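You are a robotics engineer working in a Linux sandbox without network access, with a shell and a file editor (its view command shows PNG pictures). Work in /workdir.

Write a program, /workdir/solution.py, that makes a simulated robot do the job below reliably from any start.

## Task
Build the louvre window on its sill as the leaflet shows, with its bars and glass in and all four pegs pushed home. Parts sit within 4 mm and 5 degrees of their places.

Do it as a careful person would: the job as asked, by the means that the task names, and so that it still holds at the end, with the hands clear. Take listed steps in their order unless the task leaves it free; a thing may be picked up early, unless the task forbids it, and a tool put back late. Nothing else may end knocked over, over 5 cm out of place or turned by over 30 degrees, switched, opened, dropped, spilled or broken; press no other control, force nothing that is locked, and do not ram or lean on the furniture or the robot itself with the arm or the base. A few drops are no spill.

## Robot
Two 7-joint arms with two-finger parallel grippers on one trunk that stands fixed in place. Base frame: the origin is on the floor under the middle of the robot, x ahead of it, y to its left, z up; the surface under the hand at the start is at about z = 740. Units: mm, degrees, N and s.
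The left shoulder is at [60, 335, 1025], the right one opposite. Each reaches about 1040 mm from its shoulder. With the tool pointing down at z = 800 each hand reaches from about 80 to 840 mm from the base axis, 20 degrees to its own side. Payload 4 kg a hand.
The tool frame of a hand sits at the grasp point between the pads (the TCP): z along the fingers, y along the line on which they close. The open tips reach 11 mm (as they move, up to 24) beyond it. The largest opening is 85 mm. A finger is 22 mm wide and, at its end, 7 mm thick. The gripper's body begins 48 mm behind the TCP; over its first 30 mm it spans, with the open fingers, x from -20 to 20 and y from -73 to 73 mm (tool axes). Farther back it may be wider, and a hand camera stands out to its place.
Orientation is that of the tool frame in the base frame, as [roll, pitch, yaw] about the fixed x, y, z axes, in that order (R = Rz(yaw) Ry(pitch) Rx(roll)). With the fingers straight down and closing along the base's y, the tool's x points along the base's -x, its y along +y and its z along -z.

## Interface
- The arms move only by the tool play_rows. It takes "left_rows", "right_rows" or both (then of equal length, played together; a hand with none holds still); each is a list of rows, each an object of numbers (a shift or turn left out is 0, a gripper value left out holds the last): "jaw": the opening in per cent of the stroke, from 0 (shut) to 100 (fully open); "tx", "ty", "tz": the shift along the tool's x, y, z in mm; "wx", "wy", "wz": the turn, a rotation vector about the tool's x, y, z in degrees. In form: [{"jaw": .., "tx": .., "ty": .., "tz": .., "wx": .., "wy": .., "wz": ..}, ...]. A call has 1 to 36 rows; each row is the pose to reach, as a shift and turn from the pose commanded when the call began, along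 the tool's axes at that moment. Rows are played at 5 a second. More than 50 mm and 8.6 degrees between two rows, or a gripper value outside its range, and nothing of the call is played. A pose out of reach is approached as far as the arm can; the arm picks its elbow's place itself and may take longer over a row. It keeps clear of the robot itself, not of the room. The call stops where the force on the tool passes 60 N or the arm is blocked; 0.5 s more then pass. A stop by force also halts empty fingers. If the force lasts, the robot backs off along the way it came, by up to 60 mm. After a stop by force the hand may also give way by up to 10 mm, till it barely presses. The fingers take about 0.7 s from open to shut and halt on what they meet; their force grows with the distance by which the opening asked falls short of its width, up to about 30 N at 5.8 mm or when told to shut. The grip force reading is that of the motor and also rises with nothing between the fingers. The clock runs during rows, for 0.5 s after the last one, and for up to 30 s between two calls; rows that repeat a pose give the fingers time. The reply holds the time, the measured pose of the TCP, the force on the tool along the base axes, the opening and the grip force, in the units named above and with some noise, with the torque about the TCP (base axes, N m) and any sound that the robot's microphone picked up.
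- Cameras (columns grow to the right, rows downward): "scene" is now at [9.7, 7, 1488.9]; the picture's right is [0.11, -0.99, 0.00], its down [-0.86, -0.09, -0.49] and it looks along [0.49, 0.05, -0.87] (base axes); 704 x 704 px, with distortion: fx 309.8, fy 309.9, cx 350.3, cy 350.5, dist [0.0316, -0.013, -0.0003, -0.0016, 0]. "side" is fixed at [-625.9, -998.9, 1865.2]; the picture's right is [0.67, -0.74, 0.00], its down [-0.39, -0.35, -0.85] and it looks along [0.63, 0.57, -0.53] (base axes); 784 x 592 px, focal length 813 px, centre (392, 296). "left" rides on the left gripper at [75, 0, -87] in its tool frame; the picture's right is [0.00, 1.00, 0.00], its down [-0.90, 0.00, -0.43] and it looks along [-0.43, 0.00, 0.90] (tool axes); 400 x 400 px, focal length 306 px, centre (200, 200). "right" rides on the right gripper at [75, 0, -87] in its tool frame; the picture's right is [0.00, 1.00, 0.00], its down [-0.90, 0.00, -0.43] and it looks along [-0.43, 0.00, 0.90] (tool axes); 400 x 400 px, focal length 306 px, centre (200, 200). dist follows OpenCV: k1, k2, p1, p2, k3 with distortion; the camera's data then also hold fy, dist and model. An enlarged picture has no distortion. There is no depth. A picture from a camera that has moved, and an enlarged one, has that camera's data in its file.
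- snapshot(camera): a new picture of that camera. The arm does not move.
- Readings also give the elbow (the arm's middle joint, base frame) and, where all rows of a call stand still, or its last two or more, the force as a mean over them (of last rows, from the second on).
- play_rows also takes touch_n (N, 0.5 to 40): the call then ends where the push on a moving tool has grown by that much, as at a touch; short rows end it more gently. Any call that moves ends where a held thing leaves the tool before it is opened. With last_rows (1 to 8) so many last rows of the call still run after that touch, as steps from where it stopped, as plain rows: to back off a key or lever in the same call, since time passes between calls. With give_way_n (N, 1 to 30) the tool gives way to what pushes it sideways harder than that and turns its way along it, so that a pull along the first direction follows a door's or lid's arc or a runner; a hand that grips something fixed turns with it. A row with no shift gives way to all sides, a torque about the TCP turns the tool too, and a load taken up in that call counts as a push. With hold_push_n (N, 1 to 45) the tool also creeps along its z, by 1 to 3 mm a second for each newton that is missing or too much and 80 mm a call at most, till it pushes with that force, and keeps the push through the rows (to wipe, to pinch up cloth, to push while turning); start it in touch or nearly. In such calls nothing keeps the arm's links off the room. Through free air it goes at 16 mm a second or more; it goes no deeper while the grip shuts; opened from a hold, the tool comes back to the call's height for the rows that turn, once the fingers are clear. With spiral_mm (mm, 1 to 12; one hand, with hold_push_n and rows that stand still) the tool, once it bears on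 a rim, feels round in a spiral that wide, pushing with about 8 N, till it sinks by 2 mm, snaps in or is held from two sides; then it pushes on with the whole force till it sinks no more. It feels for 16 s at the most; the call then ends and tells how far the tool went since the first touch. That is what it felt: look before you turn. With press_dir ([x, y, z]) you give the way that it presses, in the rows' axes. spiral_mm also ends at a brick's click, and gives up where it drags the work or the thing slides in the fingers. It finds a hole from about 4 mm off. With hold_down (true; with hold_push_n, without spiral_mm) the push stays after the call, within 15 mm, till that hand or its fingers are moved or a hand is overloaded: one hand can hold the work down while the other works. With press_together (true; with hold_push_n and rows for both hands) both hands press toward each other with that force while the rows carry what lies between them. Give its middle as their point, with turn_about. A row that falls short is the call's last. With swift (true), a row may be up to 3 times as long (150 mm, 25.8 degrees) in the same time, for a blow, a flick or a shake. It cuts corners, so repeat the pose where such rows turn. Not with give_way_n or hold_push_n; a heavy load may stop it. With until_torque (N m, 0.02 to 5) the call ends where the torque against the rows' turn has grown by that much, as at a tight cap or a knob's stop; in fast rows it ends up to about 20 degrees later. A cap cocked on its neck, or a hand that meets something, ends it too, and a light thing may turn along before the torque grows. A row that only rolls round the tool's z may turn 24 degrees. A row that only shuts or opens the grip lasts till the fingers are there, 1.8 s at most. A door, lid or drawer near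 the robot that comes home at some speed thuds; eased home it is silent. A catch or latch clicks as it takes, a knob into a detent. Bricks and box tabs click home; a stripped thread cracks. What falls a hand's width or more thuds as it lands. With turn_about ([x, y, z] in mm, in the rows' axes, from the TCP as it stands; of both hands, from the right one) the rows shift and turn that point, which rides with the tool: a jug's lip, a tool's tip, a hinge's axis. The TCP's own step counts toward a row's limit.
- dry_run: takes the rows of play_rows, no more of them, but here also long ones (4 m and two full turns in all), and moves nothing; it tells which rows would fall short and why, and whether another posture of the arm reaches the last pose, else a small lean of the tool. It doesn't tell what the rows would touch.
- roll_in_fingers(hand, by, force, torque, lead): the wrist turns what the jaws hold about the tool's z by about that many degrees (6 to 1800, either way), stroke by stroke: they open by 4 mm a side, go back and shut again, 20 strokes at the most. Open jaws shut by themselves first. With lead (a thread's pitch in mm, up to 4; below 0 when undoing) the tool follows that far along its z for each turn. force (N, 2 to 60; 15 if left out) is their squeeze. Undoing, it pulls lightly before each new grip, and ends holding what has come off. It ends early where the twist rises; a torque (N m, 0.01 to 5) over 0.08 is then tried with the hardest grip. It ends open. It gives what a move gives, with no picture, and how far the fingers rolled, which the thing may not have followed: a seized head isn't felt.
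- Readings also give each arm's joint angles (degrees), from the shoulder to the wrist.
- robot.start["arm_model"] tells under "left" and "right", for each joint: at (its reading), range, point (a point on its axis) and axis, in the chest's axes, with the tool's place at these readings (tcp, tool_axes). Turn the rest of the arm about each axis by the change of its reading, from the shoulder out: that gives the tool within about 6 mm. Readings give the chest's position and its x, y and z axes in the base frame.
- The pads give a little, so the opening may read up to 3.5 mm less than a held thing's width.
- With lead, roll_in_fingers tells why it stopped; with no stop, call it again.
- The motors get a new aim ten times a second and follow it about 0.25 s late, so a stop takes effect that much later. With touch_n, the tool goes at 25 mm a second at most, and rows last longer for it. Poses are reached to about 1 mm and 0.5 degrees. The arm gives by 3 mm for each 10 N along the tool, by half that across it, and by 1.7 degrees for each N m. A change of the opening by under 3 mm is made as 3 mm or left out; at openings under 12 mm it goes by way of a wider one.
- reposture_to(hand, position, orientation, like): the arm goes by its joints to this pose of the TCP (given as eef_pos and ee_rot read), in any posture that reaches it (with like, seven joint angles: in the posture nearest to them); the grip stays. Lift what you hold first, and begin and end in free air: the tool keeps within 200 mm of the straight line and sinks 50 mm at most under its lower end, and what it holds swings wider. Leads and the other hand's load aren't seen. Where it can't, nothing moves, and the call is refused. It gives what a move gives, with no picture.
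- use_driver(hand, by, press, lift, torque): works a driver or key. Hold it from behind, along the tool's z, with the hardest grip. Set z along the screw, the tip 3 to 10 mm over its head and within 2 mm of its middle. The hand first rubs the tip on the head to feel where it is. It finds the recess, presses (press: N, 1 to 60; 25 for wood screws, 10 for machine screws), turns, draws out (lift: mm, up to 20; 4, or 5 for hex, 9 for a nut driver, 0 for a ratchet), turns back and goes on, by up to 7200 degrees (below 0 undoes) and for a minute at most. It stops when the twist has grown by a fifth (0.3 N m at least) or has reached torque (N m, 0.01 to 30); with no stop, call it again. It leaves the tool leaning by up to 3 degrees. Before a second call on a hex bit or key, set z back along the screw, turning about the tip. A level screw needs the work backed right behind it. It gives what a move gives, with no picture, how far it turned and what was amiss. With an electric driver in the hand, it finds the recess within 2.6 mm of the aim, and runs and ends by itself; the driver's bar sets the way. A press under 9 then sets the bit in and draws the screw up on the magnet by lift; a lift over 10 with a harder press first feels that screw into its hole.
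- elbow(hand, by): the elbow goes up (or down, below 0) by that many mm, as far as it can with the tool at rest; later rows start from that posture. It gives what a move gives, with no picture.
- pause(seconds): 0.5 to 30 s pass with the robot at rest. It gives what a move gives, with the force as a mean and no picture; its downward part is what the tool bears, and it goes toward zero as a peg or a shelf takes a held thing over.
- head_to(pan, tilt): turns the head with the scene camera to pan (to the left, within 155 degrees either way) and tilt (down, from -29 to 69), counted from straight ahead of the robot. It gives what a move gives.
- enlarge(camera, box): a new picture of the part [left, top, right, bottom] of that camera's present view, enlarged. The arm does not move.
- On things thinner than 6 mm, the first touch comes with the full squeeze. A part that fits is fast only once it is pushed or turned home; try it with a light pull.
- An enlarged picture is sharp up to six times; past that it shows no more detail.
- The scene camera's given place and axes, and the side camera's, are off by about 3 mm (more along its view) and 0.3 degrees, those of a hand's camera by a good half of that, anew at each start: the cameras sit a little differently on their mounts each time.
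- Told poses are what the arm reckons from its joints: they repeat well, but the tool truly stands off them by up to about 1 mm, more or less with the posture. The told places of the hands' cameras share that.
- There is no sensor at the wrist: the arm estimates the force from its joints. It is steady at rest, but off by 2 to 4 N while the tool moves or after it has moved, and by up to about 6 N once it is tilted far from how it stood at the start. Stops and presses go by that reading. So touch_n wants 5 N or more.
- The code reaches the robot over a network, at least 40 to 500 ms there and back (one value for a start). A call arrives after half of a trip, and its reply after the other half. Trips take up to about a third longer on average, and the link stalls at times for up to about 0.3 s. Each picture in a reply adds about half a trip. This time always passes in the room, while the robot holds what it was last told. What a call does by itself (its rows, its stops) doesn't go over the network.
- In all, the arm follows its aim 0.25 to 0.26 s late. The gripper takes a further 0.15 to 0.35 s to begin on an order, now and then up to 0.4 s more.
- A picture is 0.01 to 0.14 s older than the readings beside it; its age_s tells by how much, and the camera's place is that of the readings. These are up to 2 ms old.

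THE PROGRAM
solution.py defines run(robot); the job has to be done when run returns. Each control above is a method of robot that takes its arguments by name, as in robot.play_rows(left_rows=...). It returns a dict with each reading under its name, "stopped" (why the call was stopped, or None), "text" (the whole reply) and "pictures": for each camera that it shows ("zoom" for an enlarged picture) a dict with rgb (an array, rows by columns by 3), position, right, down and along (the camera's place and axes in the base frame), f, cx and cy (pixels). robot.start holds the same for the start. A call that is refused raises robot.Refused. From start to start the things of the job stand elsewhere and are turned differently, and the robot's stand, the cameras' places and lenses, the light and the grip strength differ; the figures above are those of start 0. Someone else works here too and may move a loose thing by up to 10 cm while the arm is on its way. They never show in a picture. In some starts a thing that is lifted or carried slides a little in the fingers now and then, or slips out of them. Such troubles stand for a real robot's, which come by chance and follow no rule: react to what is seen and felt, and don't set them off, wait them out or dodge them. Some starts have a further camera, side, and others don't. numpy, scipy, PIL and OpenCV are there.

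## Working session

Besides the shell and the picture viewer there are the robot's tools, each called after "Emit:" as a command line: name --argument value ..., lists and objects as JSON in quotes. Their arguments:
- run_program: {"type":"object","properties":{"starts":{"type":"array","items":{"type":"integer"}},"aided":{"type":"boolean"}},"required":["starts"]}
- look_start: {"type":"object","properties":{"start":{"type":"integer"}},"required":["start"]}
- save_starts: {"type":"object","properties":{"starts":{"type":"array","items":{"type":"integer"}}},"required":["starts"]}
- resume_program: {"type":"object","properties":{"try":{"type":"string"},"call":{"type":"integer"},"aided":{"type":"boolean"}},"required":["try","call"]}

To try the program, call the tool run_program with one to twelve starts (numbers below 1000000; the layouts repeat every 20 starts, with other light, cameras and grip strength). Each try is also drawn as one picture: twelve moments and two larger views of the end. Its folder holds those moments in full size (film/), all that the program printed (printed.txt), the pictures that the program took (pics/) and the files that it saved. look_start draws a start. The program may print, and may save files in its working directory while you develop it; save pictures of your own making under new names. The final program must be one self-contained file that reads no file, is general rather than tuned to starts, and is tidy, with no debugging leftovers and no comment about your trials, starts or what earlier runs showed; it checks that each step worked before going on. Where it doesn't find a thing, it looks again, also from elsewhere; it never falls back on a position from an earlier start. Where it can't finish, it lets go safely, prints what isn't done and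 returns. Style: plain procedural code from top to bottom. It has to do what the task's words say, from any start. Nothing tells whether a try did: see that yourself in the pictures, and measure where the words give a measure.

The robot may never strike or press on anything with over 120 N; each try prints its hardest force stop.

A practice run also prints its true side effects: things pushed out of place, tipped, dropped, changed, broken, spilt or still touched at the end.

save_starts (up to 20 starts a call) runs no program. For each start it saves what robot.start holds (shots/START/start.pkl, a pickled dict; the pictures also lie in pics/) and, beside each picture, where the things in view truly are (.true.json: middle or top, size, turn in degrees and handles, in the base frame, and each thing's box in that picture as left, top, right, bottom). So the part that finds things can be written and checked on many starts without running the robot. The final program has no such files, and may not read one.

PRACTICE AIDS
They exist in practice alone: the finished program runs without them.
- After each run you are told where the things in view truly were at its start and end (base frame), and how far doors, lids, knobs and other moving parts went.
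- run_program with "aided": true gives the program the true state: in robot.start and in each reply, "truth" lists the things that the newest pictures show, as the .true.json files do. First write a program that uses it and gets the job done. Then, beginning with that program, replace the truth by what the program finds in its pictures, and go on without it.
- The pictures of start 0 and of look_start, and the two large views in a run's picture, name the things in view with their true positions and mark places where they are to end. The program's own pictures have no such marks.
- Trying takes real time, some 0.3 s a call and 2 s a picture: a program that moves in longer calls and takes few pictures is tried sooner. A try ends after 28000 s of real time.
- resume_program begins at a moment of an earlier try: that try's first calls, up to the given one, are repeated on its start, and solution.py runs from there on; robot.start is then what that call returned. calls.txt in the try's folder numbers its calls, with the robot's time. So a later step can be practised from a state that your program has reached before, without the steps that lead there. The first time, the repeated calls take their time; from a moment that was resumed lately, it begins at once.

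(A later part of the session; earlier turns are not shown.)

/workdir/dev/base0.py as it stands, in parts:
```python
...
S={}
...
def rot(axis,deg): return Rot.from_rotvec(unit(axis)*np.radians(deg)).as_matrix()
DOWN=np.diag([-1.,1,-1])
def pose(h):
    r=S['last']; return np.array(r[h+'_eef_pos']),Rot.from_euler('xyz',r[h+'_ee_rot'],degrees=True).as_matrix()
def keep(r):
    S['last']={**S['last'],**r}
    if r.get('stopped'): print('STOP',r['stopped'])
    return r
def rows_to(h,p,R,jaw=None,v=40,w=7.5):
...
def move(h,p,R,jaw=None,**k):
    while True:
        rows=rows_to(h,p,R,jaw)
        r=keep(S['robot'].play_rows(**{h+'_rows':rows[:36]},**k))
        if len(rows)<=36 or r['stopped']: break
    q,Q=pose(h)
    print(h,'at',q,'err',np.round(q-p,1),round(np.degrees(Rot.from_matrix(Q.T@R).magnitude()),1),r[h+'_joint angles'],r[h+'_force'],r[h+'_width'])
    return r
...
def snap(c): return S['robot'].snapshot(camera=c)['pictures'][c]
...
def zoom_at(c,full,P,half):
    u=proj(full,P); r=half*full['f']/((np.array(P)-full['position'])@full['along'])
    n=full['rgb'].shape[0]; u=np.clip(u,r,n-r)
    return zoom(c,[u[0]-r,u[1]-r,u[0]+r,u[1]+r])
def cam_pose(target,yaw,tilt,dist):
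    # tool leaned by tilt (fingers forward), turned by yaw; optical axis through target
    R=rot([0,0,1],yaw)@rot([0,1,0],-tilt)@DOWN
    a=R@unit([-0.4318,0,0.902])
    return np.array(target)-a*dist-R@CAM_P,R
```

View /tmp/a.png

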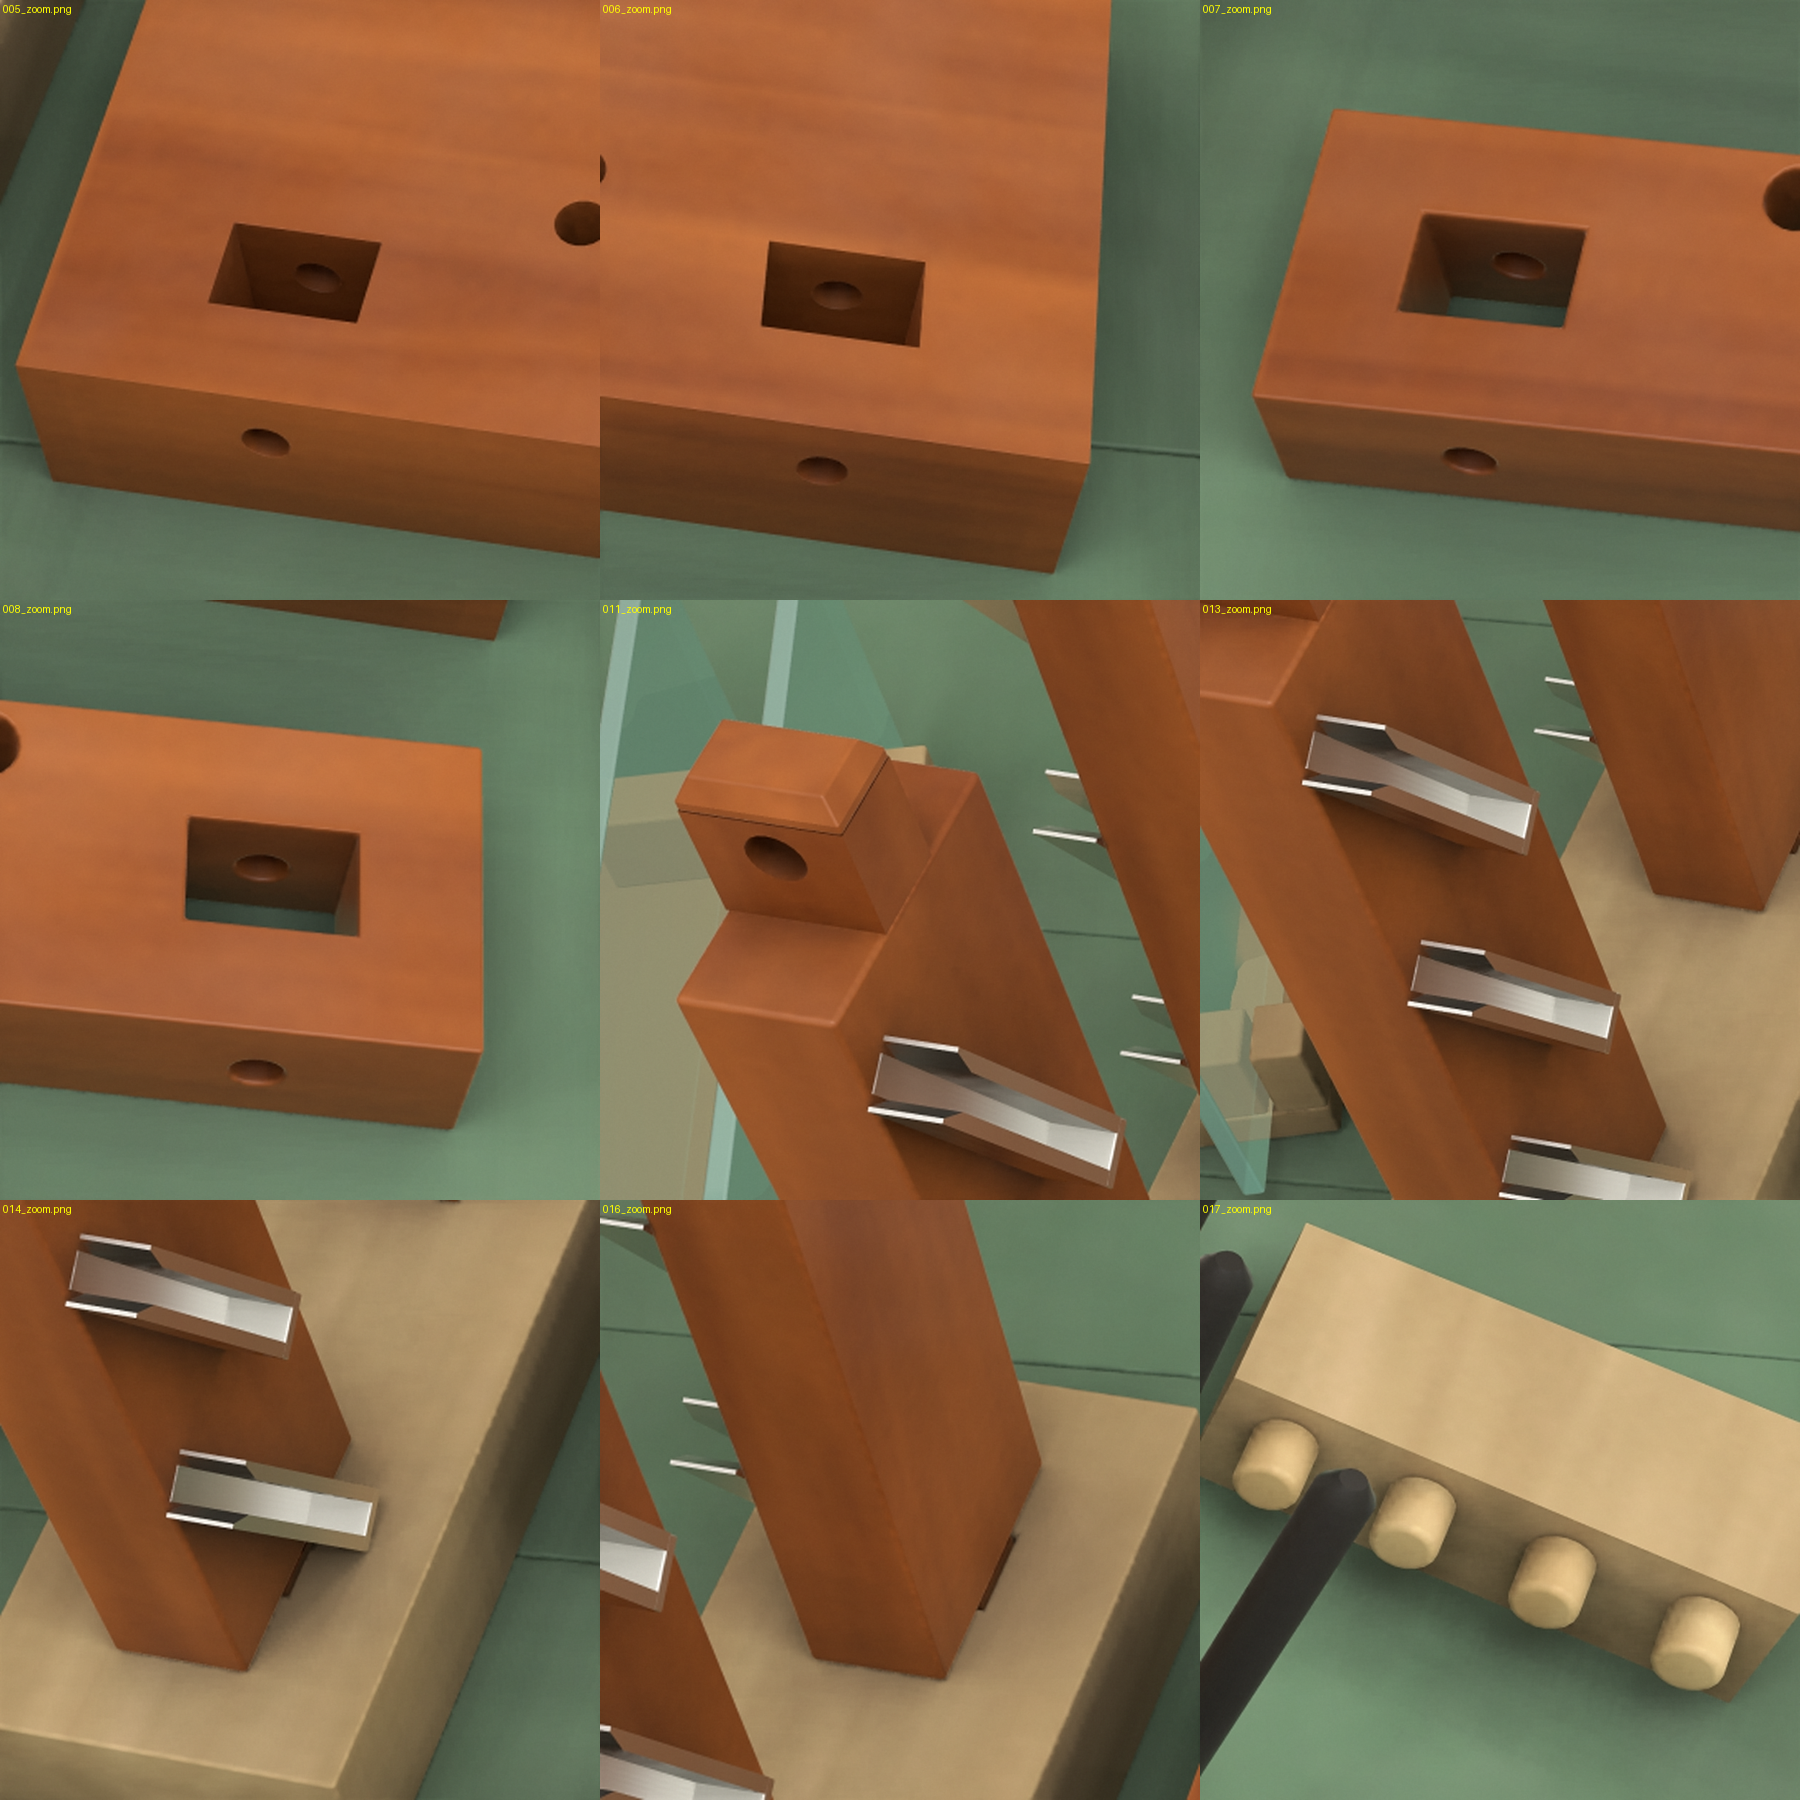

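View /tmp/b.png

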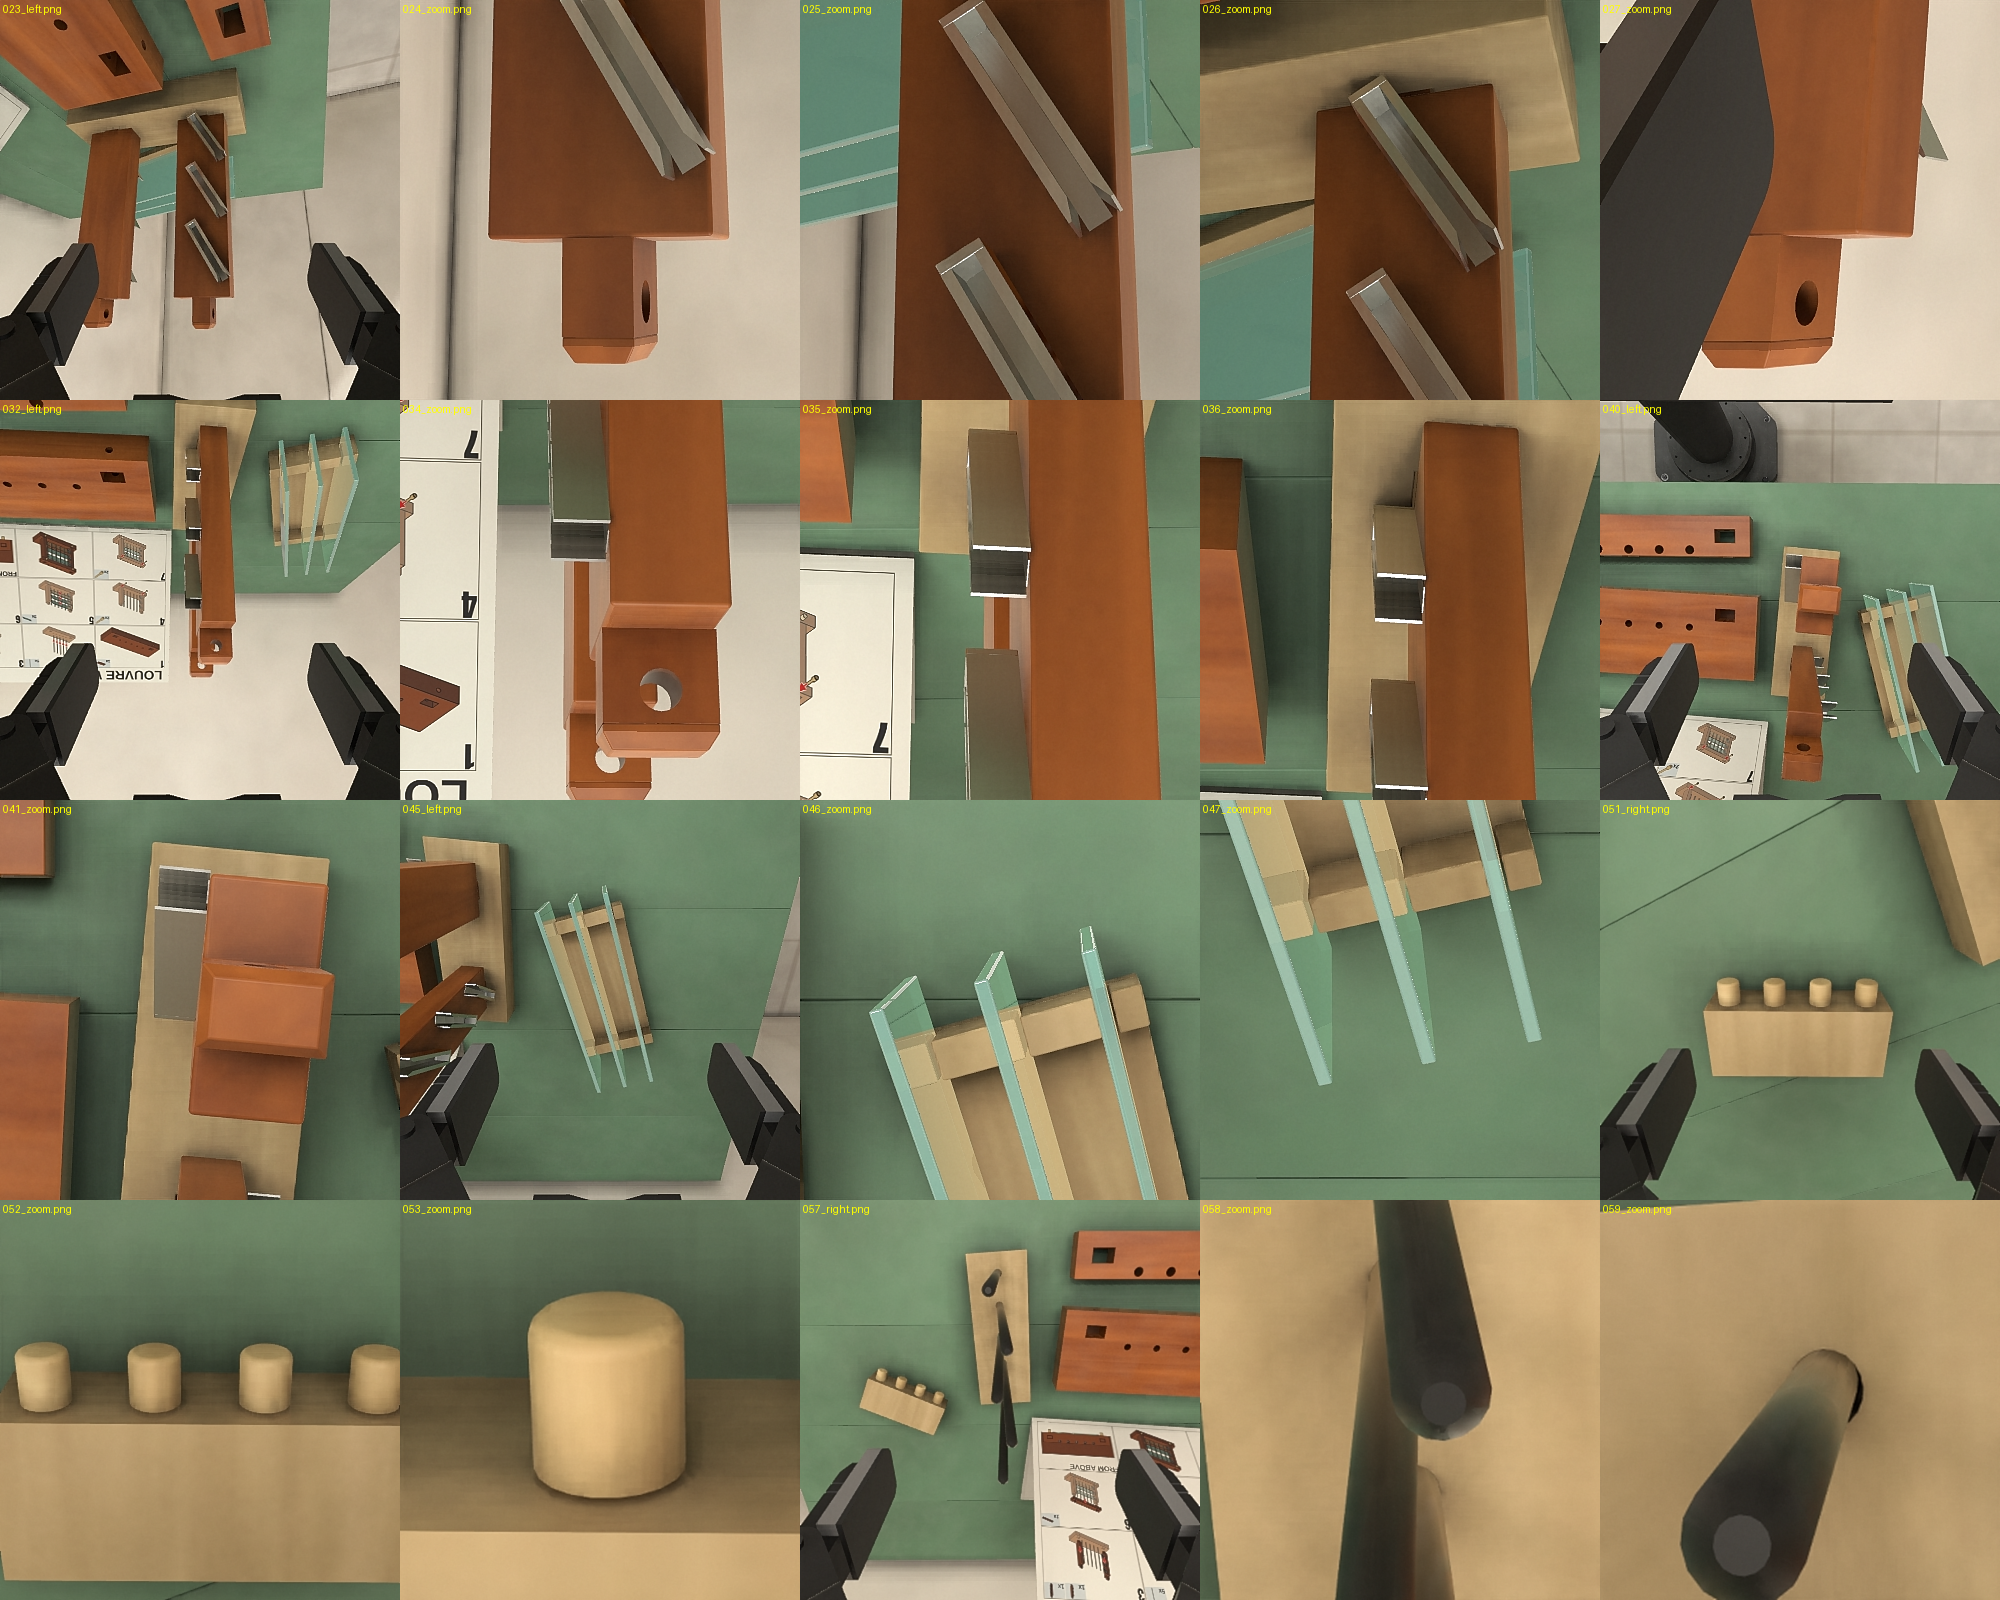

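```bash
cd /workdir; cat > dev/tools.py <<'EOF'
import numpy as np, cv2, json, glob
from scipy.spatial.transform import Rotation as Rot
from scipy.optimize import least_squares
from scipy.ndimage import map_coordinates, gaussian_filter
def load(f):
    f=f.replace('.png','')
    p={k:(np.array(v) if isinstance(v,list) else v) for k,v in json.load(open(f+'.json')).items()}
    p['rgb']=cv2.imread(f+'.png')[...,::-1].copy(); return p
def ray(p,u):
    u=np.array(u,float)
    return p['along']+np.multiply.outer((u[...,0]-p['cx'])/p['f'],p['right'])+np.multiply.outer((u[...,1]-p['cy'])/p['f'],p['down'])
def onplane(p,u,P0,n=(0,0,1)):
    d=ray(p,u); n=np.array(n,float); t=((np.array(P0)-p['position'])@n)/(d@n)
    return p['position']+d*np.array(t)[...,None]
def proj(p,P):
    d=np.array(P)-p['position']; z=d@p['along']
    return np.stack([p['cx']+p['f']*(d@p['right'])/z, p['cy']+p['f']*(d@p['down'])/z],-1)
def Rz(a): return Rot.from_euler('z',a,degrees=True).as_matrix()
def tri(obs):
    A=np.zeros((3,3));b=np.zeros(3)
    for p,u in obs:
        d=ray(p,u);d/=np.linalg.norm(d);M=np.eye(3)-np.outer(d,d);A+=M;b+=M@p['position']
    return np.linalg.solve(A,b)
np.set_printoptions(precision=2,suppress=True,linewidth=160)
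EOF
cat > /tmp/m.py <<'EOF'
import sys; sys.path.insert(0,'dev')
from tools import *
D='runs/003_start20/pics/'
k=704/600
def loc(P,c,yaw): return (P-c)@Rz(yaw)
p=load(D+'005_zoom'); c=np.array([533,62,780.]); 
print('sill L',loc(onplane(p,np.array([(234,223),(381,243),(357,323),(209,302),(17,365),(580,223),(555,223),(600,446)])*k,c),c,-3))
A=onplane(p,np.array([(17,365),(600,446)])*k,c); n=np.cross(A[1]-A[0],[0,0,1])
print('hole',loc(onplane(p,np.array([(265,442),(241,436),(290,448),(53,481)])*k,A[0],n),c,-3))
p=load(D+'006_zoom')
print('sill R',loc(onplane(p,(np.array([(769,241),(925,262),(919,347),(761,325),(1089,464)])-[600,0])*k,c),c,-3))
p=load(D+'007_zoom'); c=np.array([393,63,772.])
print('rail L',loc(onplane(p,(np.array([(1423,213),(1587,229),(1564,327),(1398,310),(1254,395),(1334,110),(1763,199),(1796,168),(1796,231)])-[1200,0])*k,c),c,0))
A=onplane(p,np.array([(54,395),(600,450)])*k,c); n=np.cross(A[1]-A[0],[0,0,1])
print('hole',loc(onplane(p,np.array([(269,460),(243,456),(296,464),(88,478)])*k,A[0],n),c,0))
# jamb from hand pictures
c=np.array([460,317,751.])
a,b,t=load(D+'024_zoom'),load(D+'034_zoom'),load(D+'041_zoom')
print('top shoulder front inner',loc(tri([(a,(312,236)),(b,(209,205)),(t,(209,75))]),c,-5))
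print('front outer',loc(tri([(a,(329,236)),(b,(331,205)),(t,(329,80))]),c,-5))
print('back inner',loc(tri([(a,(89,239)),(t,(190,313))]),c,-5))
print('tenon top',loc(onplane(t,np.array([(214,181),(321,188),(314,243),(209,236)]),[0,0,1019]),c,-5))
print('tenon rim',loc(onplane(t,np.array([(201,163),(333,172),(326,259),(196,248)]),[0,0,1015]),c,-5))
EOF
python3 /tmp/m.py
```

```text
sill L [[-23.25 156.66   0.  ]
 [-23.4  127.65   0.  ]
 [-42.23 127.59   0.  ]
 [-41.95 156.48   0.  ]
 [-61.64 188.23   0.  ]
 [-12.77  91.09   0.  ]
 [-13.53  95.82   0.  ]
 [-62.1   76.28   0.  ]]
hole [[-61.83 142.39 -14.99]
 [-61.81 146.93 -14.04]
 [-61.85 137.63 -15.88]
 [-61.64 188.49 -40.21]]
sill R [[ -24.41 -123.42    0.  ]
 [ -24.51 -152.34    0.  ]
 [ -43.33 -152.31    0.  ]
 [ -43.13 -123.38    0.  ]
 [ -63.38 -183.93    0.  ]]
rail L [[  9.49 157.28   0.  ]
 [  9.41 127.49   0.  ]
 [-10.2  127.46   0.  ]
 [-10.01 157.22   0.  ]
 [-28.91 178.28   0.  ]
 [ 28.59 178.16   0.  ]
 [ 18.72  97.45   0.  ]
 [ 25.61  92.73   0.  ]
 [ 12.95  90.41   0.  ]]
hole [[-29.02 142.98 -17.35]
 [-29.   147.56 -16.79]
 [-29.03 138.21 -17.86]
 [-28.91 178.52 -32.41]]
top shoulder front inner [-27.63  -7.54 238.11]
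front outer [-28.22  20.21 237.49]
back inner [ 29.27  -6.98 237.92]
tenon top [[ -5.2   -4.63 268.  ]
 [ -5.81  17.38 268.  ]
 [  5.65  17.13 268.  ]
 [  6.2   -4.59 268.  ]]
tenon rim [[ -8.45  -7.61 264.  ]
 [ -9.13  20.05 264.  ]
 [  9.27  20.52 264.  ]
 [  9.47  -7.   264.  ]]
```

```bash
cd /workdir; cat >> dev/tools.py <<'EOF'
def seg(A,B,n=12,m=0.1):
    A=np.array(A,float);B=np.array(B,float);s=np.linspace(m,1-m,n)[:,None]
    return np.hstack([A+(B-A)*s,np.tile((B-A)/np.linalg.norm(B-A),(n,1))])
def poly(C,n=12,m=0.1): return np.vstack([seg(C[i],C[(i+1)%len(C)],n,m) for i in range(len(C))])
def rect(c,a,b,n=12): return poly([np.array(c)+[i*a/2,j*b/2,0] for i,j in[(-1,-1),(1,-1),(1,1),(-1,1)]],n)
def circ(c,r,e1=(1,0,0),e2=(0,1,0),n=24,a0=0,a1=360):
    a=np.radians(np.linspace(a0,a1,n,endpoint=False))[:,None];e1=np.array(e1);e2=np.array(e2)
    return np.hstack([c+r*(np.cos(a)*e1+np.sin(a)*e2),-np.sin(a)*e1+np.cos(a)*e2])
def place(E,R,t): return np.hstack([E[:,:3]@R.T+t,E[:,3:]@R.T])
def find_edges(p,E,reach):
    if 'sm' not in p: p['sm']=cv2.GaussianBlur(p['rgb'].astype(np.float32),(0,0),1.0)
    u=proj(p,E[:,:3]);t=proj(p,E[:,:3]+0.1*E[:,3:])-u;t/=np.linalg.norm(t,axis=1)[:,None];n=np.c_[-t[:,1],t[:,0]]
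    s=np.arange(-reach-1,reach+1.01,0.5);prof=0
    for k in(-2,0,2):
        q=(u[:,None]+s[None,:,None]*n[:,None]+k*t[:,None]).astype(np.float32)
        prof=prof+cv2.remap(p['sm'],q[...,0]-.5,q[...,1]-.5,cv2.INTER_LINEAR,borderMode=cv2.BORDER_REPLICATE)/3
    g=np.linalg.norm(prof[:,2:]-prof[:,:-2],axis=2);s=s[1:-1]
    i=np.clip(np.argmax(g*np.exp(-.5*(s/reach)**2),1),1,len(s)-2);k=np.arange(len(u))
    a,b,c=g[k,i-1],g[k,i],g[k,i+1];off=s[i]+0.25*(a-c)/np.minimum(a-2*b+c,-1e-6)
    H,W=p['rgb'].shape[:2]
    ok=(b>=a)&(b>=c)&(b>2.5)&(u>3).all(1)&(u[:,0]<W-3)&(u[:,1]<H-3)
    return u+off[:,None]*n,n,ok
def fit(models,x0,reaches=(12,6,3,3),prior=None,show=None):
    # models: list of (pic, fn(x)->E)
    x=np.array(x0,float)
    for reach in reaches:
        obs=[find_edges(p,f(x),reach) for p,f in models]
        def res(y):
            r=[((proj(p,f(y)[:,:3])-q)*n).sum(1)[ok] for (p,f),(q,n,ok) in zip(models,obs)]
            return np.concatenate(r+[(y-x0)*(prior if prior is not None else 1e-3)])
        o=least_squares(res,x,loss='cauchy',f_scale=max(.5,reach/6));x=o.x
    print('rms',np.median(abs(o.fun)),len(o.fun))
    if show:
        ims=[]
        for (p,f),(q,n,ok) in zip(models,obs):
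            k=800/p['rgb'].shape[0];im=cv2.resize(p['rgb'][...,::-1],None,fx=k,fy=k,interpolation=cv2.INTER_CUBIC)
            for u,g in zip(proj(p,f(x)[:,:3])*k-.5,ok):
                if abs(u).max()<5000: cv2.circle(im,(int(u[0]*16),int(u[1]*16)),24,(0,255,0) if g else (255,0,255),-1,cv2.LINE_AA,4)
            ims.append(im)
        cv2.imwrite(show,np.hstack(ims))
    return x
EOF
cat > /tmp/m.py <<'EOF'
import sys; sys.path.insert(0,'dev')
from tools import *
D='runs/003_start20/pics/'
def sill(x):
    mu,mv,ma,mb,bu,bs,br,pz,pr,W=x[6:]
    E=[rect([0,0,0],W,370,60)]
    for s in(-1,1):
        E+=[rect([mu,s*mv,0],ma,mb),circ(np.array([-W/2,s*mv,pz]),pr,(0,1,0),(0,0,1))]
    E+=[circ(np.array([bu,k*bs,0]),br) for k in range(-2,3)]
    return place(np.vstack(E),Rot.from_rotvec(np.radians(x[3:6])).as_matrix(),x[:3])
ps=[load(D+n) for n in('005_zoom','006_zoom','009_zoom','010_zoom')]
x=fit([(p,sill) for p in ps],[533,64,780,0,0,-3.2,-33,140,19,29,-13,44.5,5.5,-15,4.7,124],(16,8,4,3,3))
print(x)
def rail(x):
    mu,mv,ma,mb,bu,bs,br,pz,pr,W=x[6:]
    E=[rect([0,0,0],W,350,60)]
    for s in(-1,1):
        E+=[rect([mu,s*mv,0],ma,mb),circ(np.array([-W/2,s*mv,pz]),pr,(0,1,0),(0,0,1))]
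    E+=[circ(np.array([bu,k*bs,0]),br) for k in range(-2,3)]
    return place(np.vstack(E),Rot.from_rotvec(np.radians(x[3:6])).as_matrix(),x[:3])
ps=[load(D+n) for n in('007_zoom','008_zoom','010_zoom')]
x=fit([(p,rail) for p in ps],[393,65,772,0,0,0,0,140,19.5,29.5,19,44.5,6.5,-17,4.7,58],(16,8,4,3,3))
print(x)
# jamb: frame at foot centre of the tenon
def jb(x,kind):
    zs,D_,T,td,zt,hz,hr,cu,cz,cs,ang,L,w,H,fw,fl=x[6:]
    a=np.radians(ang); d=np.array([-np.sin(a),0,np.cos(a)]); nn=np.array([np.cos(a),0,np.sin(a)])
    E=[]
    if kind=='side':
        E+=[seg([D_/2,-T/2,30],[D_/2,-T/2,zs],40),seg([-D_/2,T/2,30],[-D_/2,T/2,zs],40),seg([-D_/2,-T/2,zs],[D_/2,-T/2,zs]),seg([td/2,-T/2,zs],[td/2,-T/2,zt]),seg([-td/2,-T/2,zs],[-td/2,-T/2,zt]),seg([-td/2,T/2,zs],[-td/2,T/2,zt])]
        E+=[circ(np.array([-td/2,0,hz]),hr,(0,1,0),(0,0,1))]
        for k in range(3):
            b=np.array([cu,-T/2-H,cz+k*cs])
            for s in(-1,1): E+=[seg(b+s*nn*w/2,b+s*nn*w/2+d*L)]
            E+=[seg(b-nn*w/2,b+nn*w/2,5)]
    if kind=='front':
        E+=[seg([-D_/2,T/2,30],[-D_/2,T/2,zs],40),seg([-D_/2,-T/2,30],[-D_/2,-T/2,zs],40),seg([-td/2,T/2,zs],[-td/2,T/2,zt]),seg([-td/2,-T/2,zs],[-td/2,-T/2,zt]),circ(np.array([-td/2,0,hz]),hr,(0,1,0),(0,0,1)),seg([-td/2,-T/2,zs],[-td/2,T/2,zs])]
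    return place(np.vstack(E),Rot.from_rotvec(np.radians(x[3:6])).as_matrix(),x[:3])
c=np.array([460,317,751.])+Rz(-5)@[0.5,6.5,0]
R=Rz(-5)
n=R@[0,1,0]
for name,uu in (('025_zoom',[(141,22),(177,3),(146,27),(175,12),(137,267),(179,240),(143,269),(172,250),(281,233),(320,210),(270,200),(300,180)]),('026_zoom',[(150,97),(182,77),(146,293),(182,269),(301,247),(267,270)]),('024_zoom',[(315,153),(270,178)])):
    print(name,(onplane(load(D+name),uu,c-n*27,n)-c)@R)
EOF
python3 /tmp/m.py; python3 -c "
import cv2,numpy as np
D='/workdir/runs/003_start20/pics/'
cv2.imwrite('/tmp/a.png',np.hstack([cv2.resize(cv2.imread(D+n),None,fx=2.5,fy=2.5,interpolation=cv2.INTER_CUBIC) for n in ('025_zoom.png','024_zoom.png')]))"
```

```text
rms 0.09763774126421962 564
[529.42  63.61 785.05   0.07  -0.18  -3.19 -32.95 139.01  18.76  28.83 -12.96  44.01   5.21 -14.77   4.56 123.94]
rms 0.10569874358745728 485
[389.63  65.16 775.9    0.16   0.02  -0.3    0.02 139.14  19.72  29.69  20.06  44.04   6.38 -15.74   4.26  57.8 ]
025_zoom [[ 13.97 -27.   102.21]
 [  4.29 -27.    98.04]
 [ 12.6  -27.   103.81]
 [  4.82 -27.   100.54]
 [ 14.21 -27.   167.6 ]
 [  3.65 -27.   161.64]
 [ 12.69 -27.   168.21]
 [  5.41 -27.   164.01]
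 [-21.47 -27.   161.9 ]
 [-30.99 -27.   157.01]
 [-18.99 -27.   153.48]
 [-26.42 -27.   149.1 ]]
026_zoom [[ 14.03 -27.    36.01]
 [  3.86 -27.    30.71]
 [ 14.5  -27.   102.08]
 [  3.77 -27.    95.87]
 [-30.89 -27.    93.71]
 [-21.03 -27.    99.54]]
024_zoom [[-31.48 -27.   219.88]
 [-20.5  -27.   225.33]]
```

View /tmp/a.png

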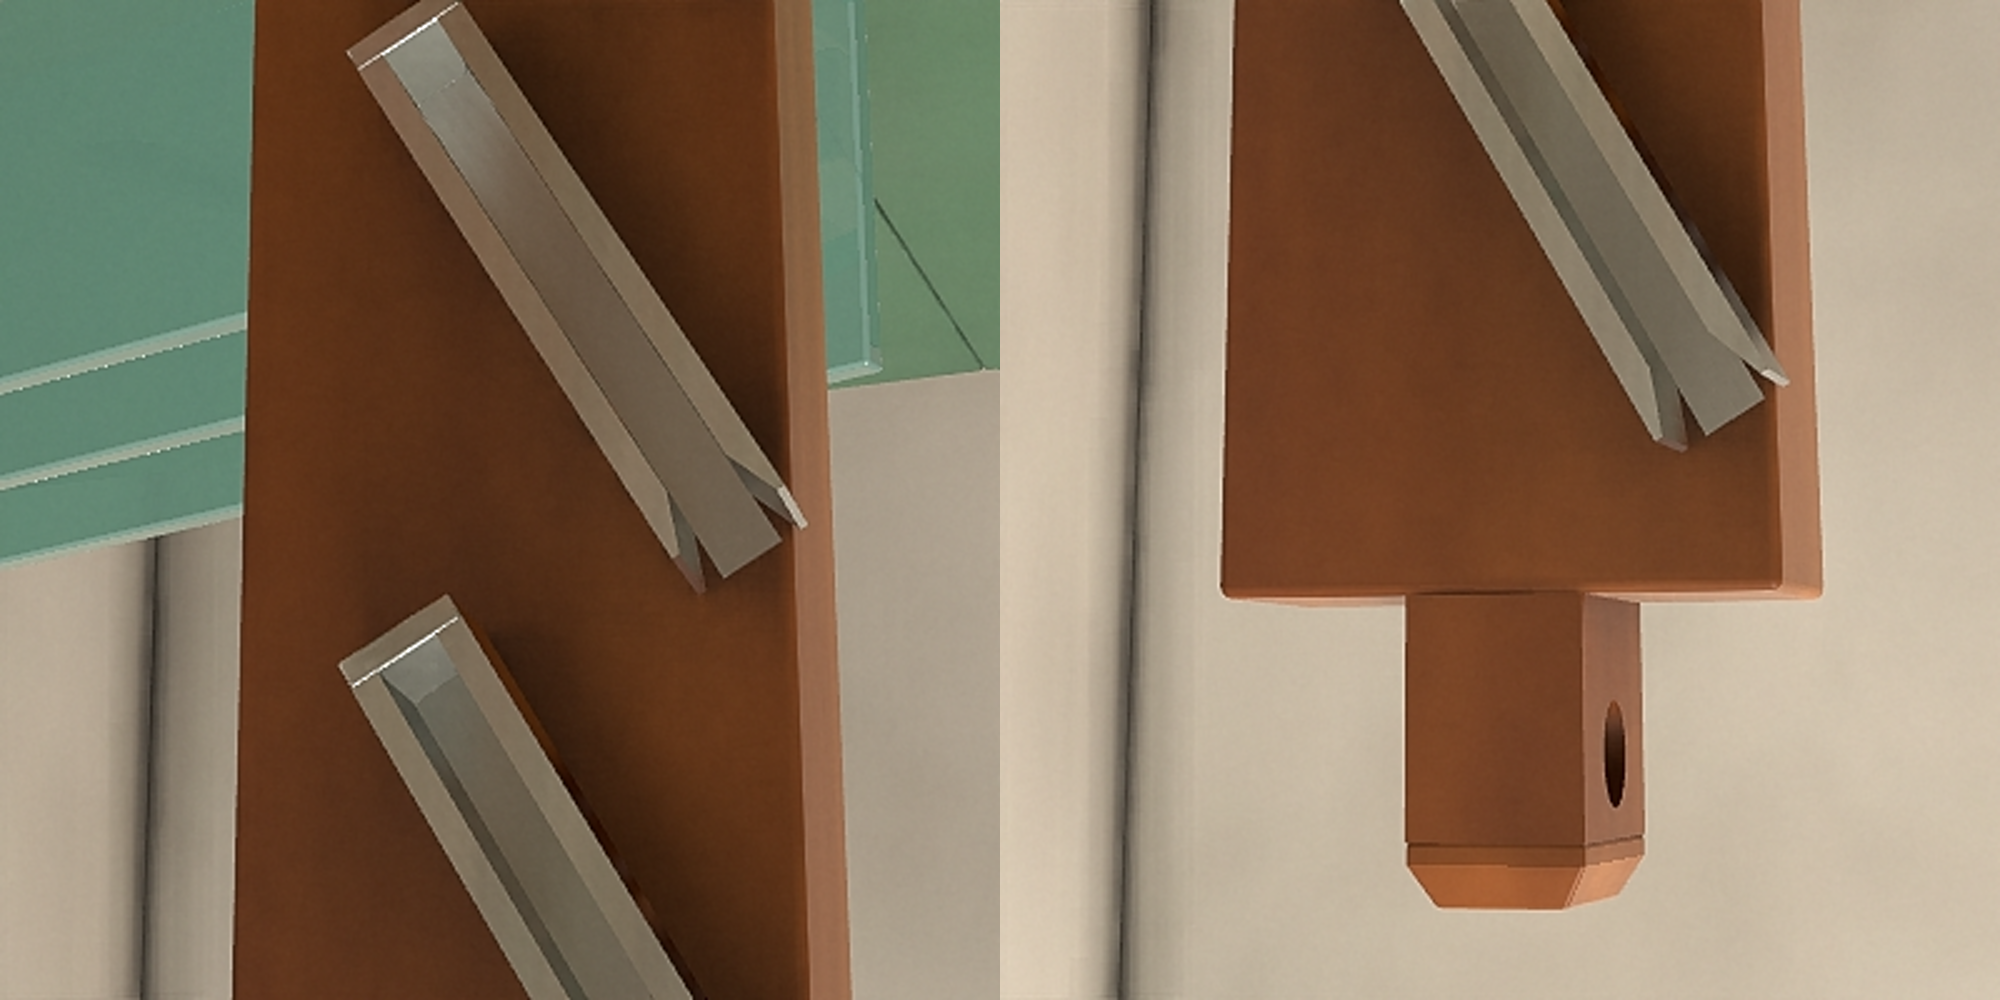

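```bash
cd /workdir; cat > /tmp/m.py <<'EOF'
import sys; sys.path.insert(0,'dev')
from tools import *
D='runs/003_start20/pics/'
names='zs D T td zt hz hr cu cz cs ang L w H wi zb'.split()
def jb(x,kind):
    zs,D_,T,td,zt,hz,hr,cu,cz,cs,ang,L,w,H,wi,zb=x[6:22]
    a=np.radians(ang); d=np.array([-np.sin(a),0,np.cos(a)]); nn=np.array([np.cos(a),0,np.sin(a)])
    E=[]
    def clip(k,inner=True):
        b=np.array([cu,-T/2-H,cz+k*cs]);E=[]
        for s in(-1,1): E+=[seg(b+s*nn*w/2,b+s*nn*w/2+d*(L-8))]
        if inner: E+=[seg(b+s*nn*wi/2+d*4,b+s*nn*wi/2+d*(L-8)) for s in(-1,1)]
        return E+[seg(b-nn*w/2,b+nn*w/2,5)]
    if kind=='side':
        E+=[seg([D_/2,-T/2,30],[D_/2,-T/2,zs],60),seg([-D_/2,T/2,30],[-D_/2,T/2,zs],60),seg([-D_/2,-T/2,zs],[D_/2,-T/2,zs]),seg([td/2,-T/2,zs],[td/2,-T/2,zt-5]),seg([-td/2,-T/2,zs],[-td/2,-T/2,zt-5]),seg([-td/2,T/2,zs],[-td/2,T/2,zt-5])]
        E+=[circ(np.array([-td/2,0,hz]),hr,(0,1,0),(0,0,1)),seg([-5,-T/2+3,zt],[5,-T/2+3,zt]),seg([-D_/2,-T/2,zb],[-10,-T/2,zb])]
        for k in range(3): E+=clip(k)
    if kind=='front':
        E+=[seg([-D_/2,T/2,30],[-D_/2,T/2,zs],60),seg([-td/2,T/2,zs],[-td/2,T/2,zt-5]),seg([-td/2,-T/2,zs],[-td/2,-T/2,zt-5]),circ(np.array([-td/2,0,hz]),hr,(0,1,0),(0,0,1)),seg([-td/2,-T/2,zs],[-td/2,T/2,zs]),seg([-D_/2,-T/2,zb],[-D_/2,T/2,zb])]
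        for k in range(3):
            b=np.array([cu,-T/2-H,cz+k*cs]); E+=[seg(b-nn*w/2,b-nn*w/2+d*L),seg(b-nn*w/2,b-nn*w/2+[0,H,0],5)]
    if kind=='top':
        E+=[seg([-D_/2,-T/2,zs],[-D_/2,T/2,zs]),seg([D_/2,-T/2,zs],[D_/2,T/2,zs])]+[seg([s*D_/2,T/2,zs],[s*12,T/2,zs]) for s in(-1,1)]
    if kind=='scene':
        E+=[seg([-D_/2,T/2,zb],[-D_/2,T/2,zs],60),seg([D_/2,-T/2,zb],[D_/2,-T/2,zs],60),seg([-D_/2,-T/2,zb],[-D_/2,T/2,zb]),seg([-D_/2,-T/2,zb],[-10,-T/2,zb]),circ(np.array([-td/2,0,hz]),hr,(0,1,0),(0,0,1)),seg([-td/2,-T/2,zs],[-td/2,T/2,zs]),seg([-D_/2,T/2,zs],[-td/2,T/2,zs])]
    o={'side':x[22:25],'front':x[25:28],'top':x[28:31],'scene':x[31:34]}[kind]
    return place(np.vstack(E),Rot.from_rotvec(np.radians(x[3:6])).as_matrix(),x[:3]+o)
c=np.array([460,317,751.])+Rz(-5)@[0.5,6.5,0]
x0=np.r_[c,0,0,-5,238,58,28,18,268,253,5,9,33.3,66,30,68,11.6,13,6.6,28,0,0,0,0,0,0,0,0,0,-3.4,1.6,4.5]
ms=[(load(D+n+'_zoom'),lambda x,k=k:jb(x,k)) for n,k in(('024','side'),('025','side'),('026','side'),('034','front'),('035','front'),('036','front'),('041','top'),('011','scene'),('013','scene'),('014','scene'))]
pr=np.r_[np.full(22,1e-2),np.full(9,1.),.1,.1,.1]; pr[10]=100; pr[16]=0.01
x=fit(ms,x0,(10,6,4,3,2,2),prior=pr)
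print(x[:6],{n:round(v,2) for n,v in zip(names,x[6:].tolist())},x[22:])
R=Rot.from_rotvec(np.radians(x[3:6])).as_matrix();c=x[:3]+x[22:25];n=R@[0,1,0]
a=np.radians(x[16]); d=np.array([-np.sin(a),0,np.cos(a)]); nn=np.array([np.cos(a),0,np.sin(a)])
def cl(name,uu,h,k):
    P=(onplane(load(D+name),np.array(uu)/2.5,c-n*(14+h),n)-c)@R-[x[13],0,x[14]+k*x[15]]
    print(name,h,np.c_[P@d,P@nn].round(2).tolist())
cl('025_zoom',[(357,69),(455,5),(667,489),(678,552),(672,558),(727,456),(783,486),(778,491)],x[19],1)
cl('025_zoom',[(724,578),(781,541),(705,590),(807,524)],0,1)
cl('025_zoom',[(724,578),(781,541)],1,1)
cl('024_zoom',[(650,366),(660,434),(654,440),(708,335),(767,370),(762,374)],x[19],2)
cl('024_zoom',[(706,436),(764,399),(686,449),(789,381)],0,2)
P=(onplane(load(D+'024_zoom'),np.array([(406,843),(406,862),(438,907),(563,908),(583,866)])/2.5,c-n*14,n)-c)@R;print(P)
EOF
python3 /tmp/m.py
```

```text
rms 0.09443525931488614 842
[462.08 323.7  750.08  -0.04   0.02  -5.02] {'zs': 239.04, 'D': 57.39, 'T': 27.17, 'td': 18.05, 'zt': 268.0, 'hz': 254.04, 'hr': 5.05, 'cu': 8.32, 'cz': 33.62, 'cs': 65.68, 'ang': 30.09, 'L': 67.79, 'w': 12.87, 'H': 13.44, 'wi': 6.73, 'zb': 30.31} [-0.06 -0.08 -0.03  0.4  -0.   -0.1  -1.2   0.09  0.12 -4.56  0.97  6.05]
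025_zoom 13.438801061575944 [[2.72, 6.38], [2.85, -5.69], [60.48, 3.21], [66.47, 5.61], [66.65, 6.4], [61.03, -3.33], [66.72, -6.18], [66.87, -5.52]]
025_zoom 0 [[66.42, 3.5], [66.46, -3.21], [66.39, 5.73], [66.46, -6.28]]
025_zoom 1 [[66.78, 3.49], [66.81, -3.21]]
024_zoom 13.438801061575944 [[60.45, 3.16], [66.35, 5.63], [66.52, 6.41], [60.97, -3.16], [66.74, -6.26], [66.8, -5.66]]
024_zoom 0 [[66.55, 3.61], [66.59, -3.23], [66.56, 5.98], [66.43, -6.27]]
[[  8.83 -14.   262.  ]
 [  8.82 -14.   263.71]
 [  5.59 -14.   267.71]
 [ -6.8  -14.   267.67]
 [ -8.82 -14.   263.94]]
```

```bash
cd /workdir; cat > dev/t2.py <<'EOF'
def tool(yaw=0,tilt=0): return rot([0,0,1],yaw)@rot([0,1,0],-tilt)@DOWN
def rel(h,d,n=1,jaw=None,hold=0,**k):
    p,R=pose(h); d=R.T@np.array(d,float)
    rows=[dict(zip(['tx','ty','tz'],map(float,d*min(i,n)/n))) for i in range(1,n+1+hold)]
    if jaw is not None:
        for r in rows: r['jaw']=jaw
    r=keep(S['robot'].play_rows(**{h+'_rows':rows},**k))
    print(' rel',np.round(pose(h)[0]-p,1),r[h+'_eef_pos'],r[h+'_ee_rot'],'F',r[h+'_force'],r[h+'_wrist_torque'],r[h+'_width'],r[h+'_grip_force'],[l for l in r['text'].split('\n') if not l.startswith(('left','right','chest','head','time'))])
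    return r
def run(robot):
    S['robot']=robot; S['last']=dict(robot.start)
    move('left',[500,420,1200],tool(30)); move('right',[420,-420,1230],tool(-30))
    sc=snap('scene')
    # bar
    R=tool(0,22); top=np.array([413,-218,1002.])
    move('right',top+[-20,0,60],R,jaw=35); snap('right'); move('right',top+[-3,0,-12],R)
    rel('right',[0,0,0],jaw=0); rel('right',[0,0,60],4,hold=2); f=snap('right')
    zoom_at('right',f,[413,-218,808],20); zoom_at('scene',sc,[413,-218,808],40)
    for d in([0.3,0,0],[0.3,0,0],[0,0.3,0],[0,-0.3,0],[0,0,0.3],[-1,0,0],[0,0,0]): rel('right',d)
    move('right',[400,-100,1120],R)
    p,Q=cam_pose([400,-100,890],-90,60,200); move('left',[420,200,1150],tool(-30,20)); move('left',p+[0,0,170],tool(-60,45));
    p,Q=cam_pose([403,-100,890],-60,55,200); move('left',p,Q)
    f=snap('left'); zoom_at('left',f,[403,-100,885],20)
    move('left',[420,200,1150],tool(-30,20)); move('left',[500,420,1200],tool(30))
    zoom_at('scene',sc,[400,-100,1150],110)
    rel('right',[0,0,0],jaw=0)
    move('right',top+[-3,0,100],R); move('right',top+[-3,0,30],R); rel('right',[0,0,-42],8,touch_n=6); rel('right',[0,0,0],jaw=35); rel('right',[0,0,80],3)
    # peg
    a=np.radians(-25); u=np.array([np.cos(a),np.sin(a),0]); c=np.array([586,-414,763.])
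    R=tool(-25,30); g=c-u*(33-16+23)+[0,0,13]
    move('right',g+[0,0,300],R); move('right',g+[0,0,50],R,jaw=35); snap('right'); move('right',g,R); snap('right'); snap('side')
    rel('right',[0,0,0],jaw=0); snap('right')
    for i in range(6): rel('right',-u*10,2,hold=2)
    f=snap('right'); rel('right',[0,0,60],3)
    p,_=pose('right'); zoom_at('scene',sc,p+u*30,60); zoom_at('scene',sc,c,80)
    # rail
    R=tool(90,0); g=np.array([393,63,766.])
    move('left',g+[0,0,350],R,jaw=100); move('left',g+[0,0,60],R); move('left',g,R); rel('left',[0,0,0],jaw=0); snap('left'); rel('left',[0,0,100],5,hold=2)
    move('left',[430,63,1150],R); Q=rot([0,1,0],100)@R
    move('left',[480,63,1200],rot([0,1,0],-60)@R)
    move('left',[480,63,1200],rot([0,1,0],-60)@R)
    print(S['last']['text'])
    p,Q=cam_pose([480,-40,1200],90,100,200)
    print(p)
    move('right',[500,-400,1100],tool(0,30))
    print(robot.dry_run(right_rows=rows_to('right',[520,-220,1120],tool(90,90),v=100,w=20))['text'])
    move('right',[540,-220,1120],tool(70,80)); f=snap('right'); zoom_at('right',f,[490,-25,1190],40); zoom_at('right',f,[490,-76,1190],40)
EOF
cat dev/base0.py dev/t2.py > solution.py
```

```text
(no output)
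```

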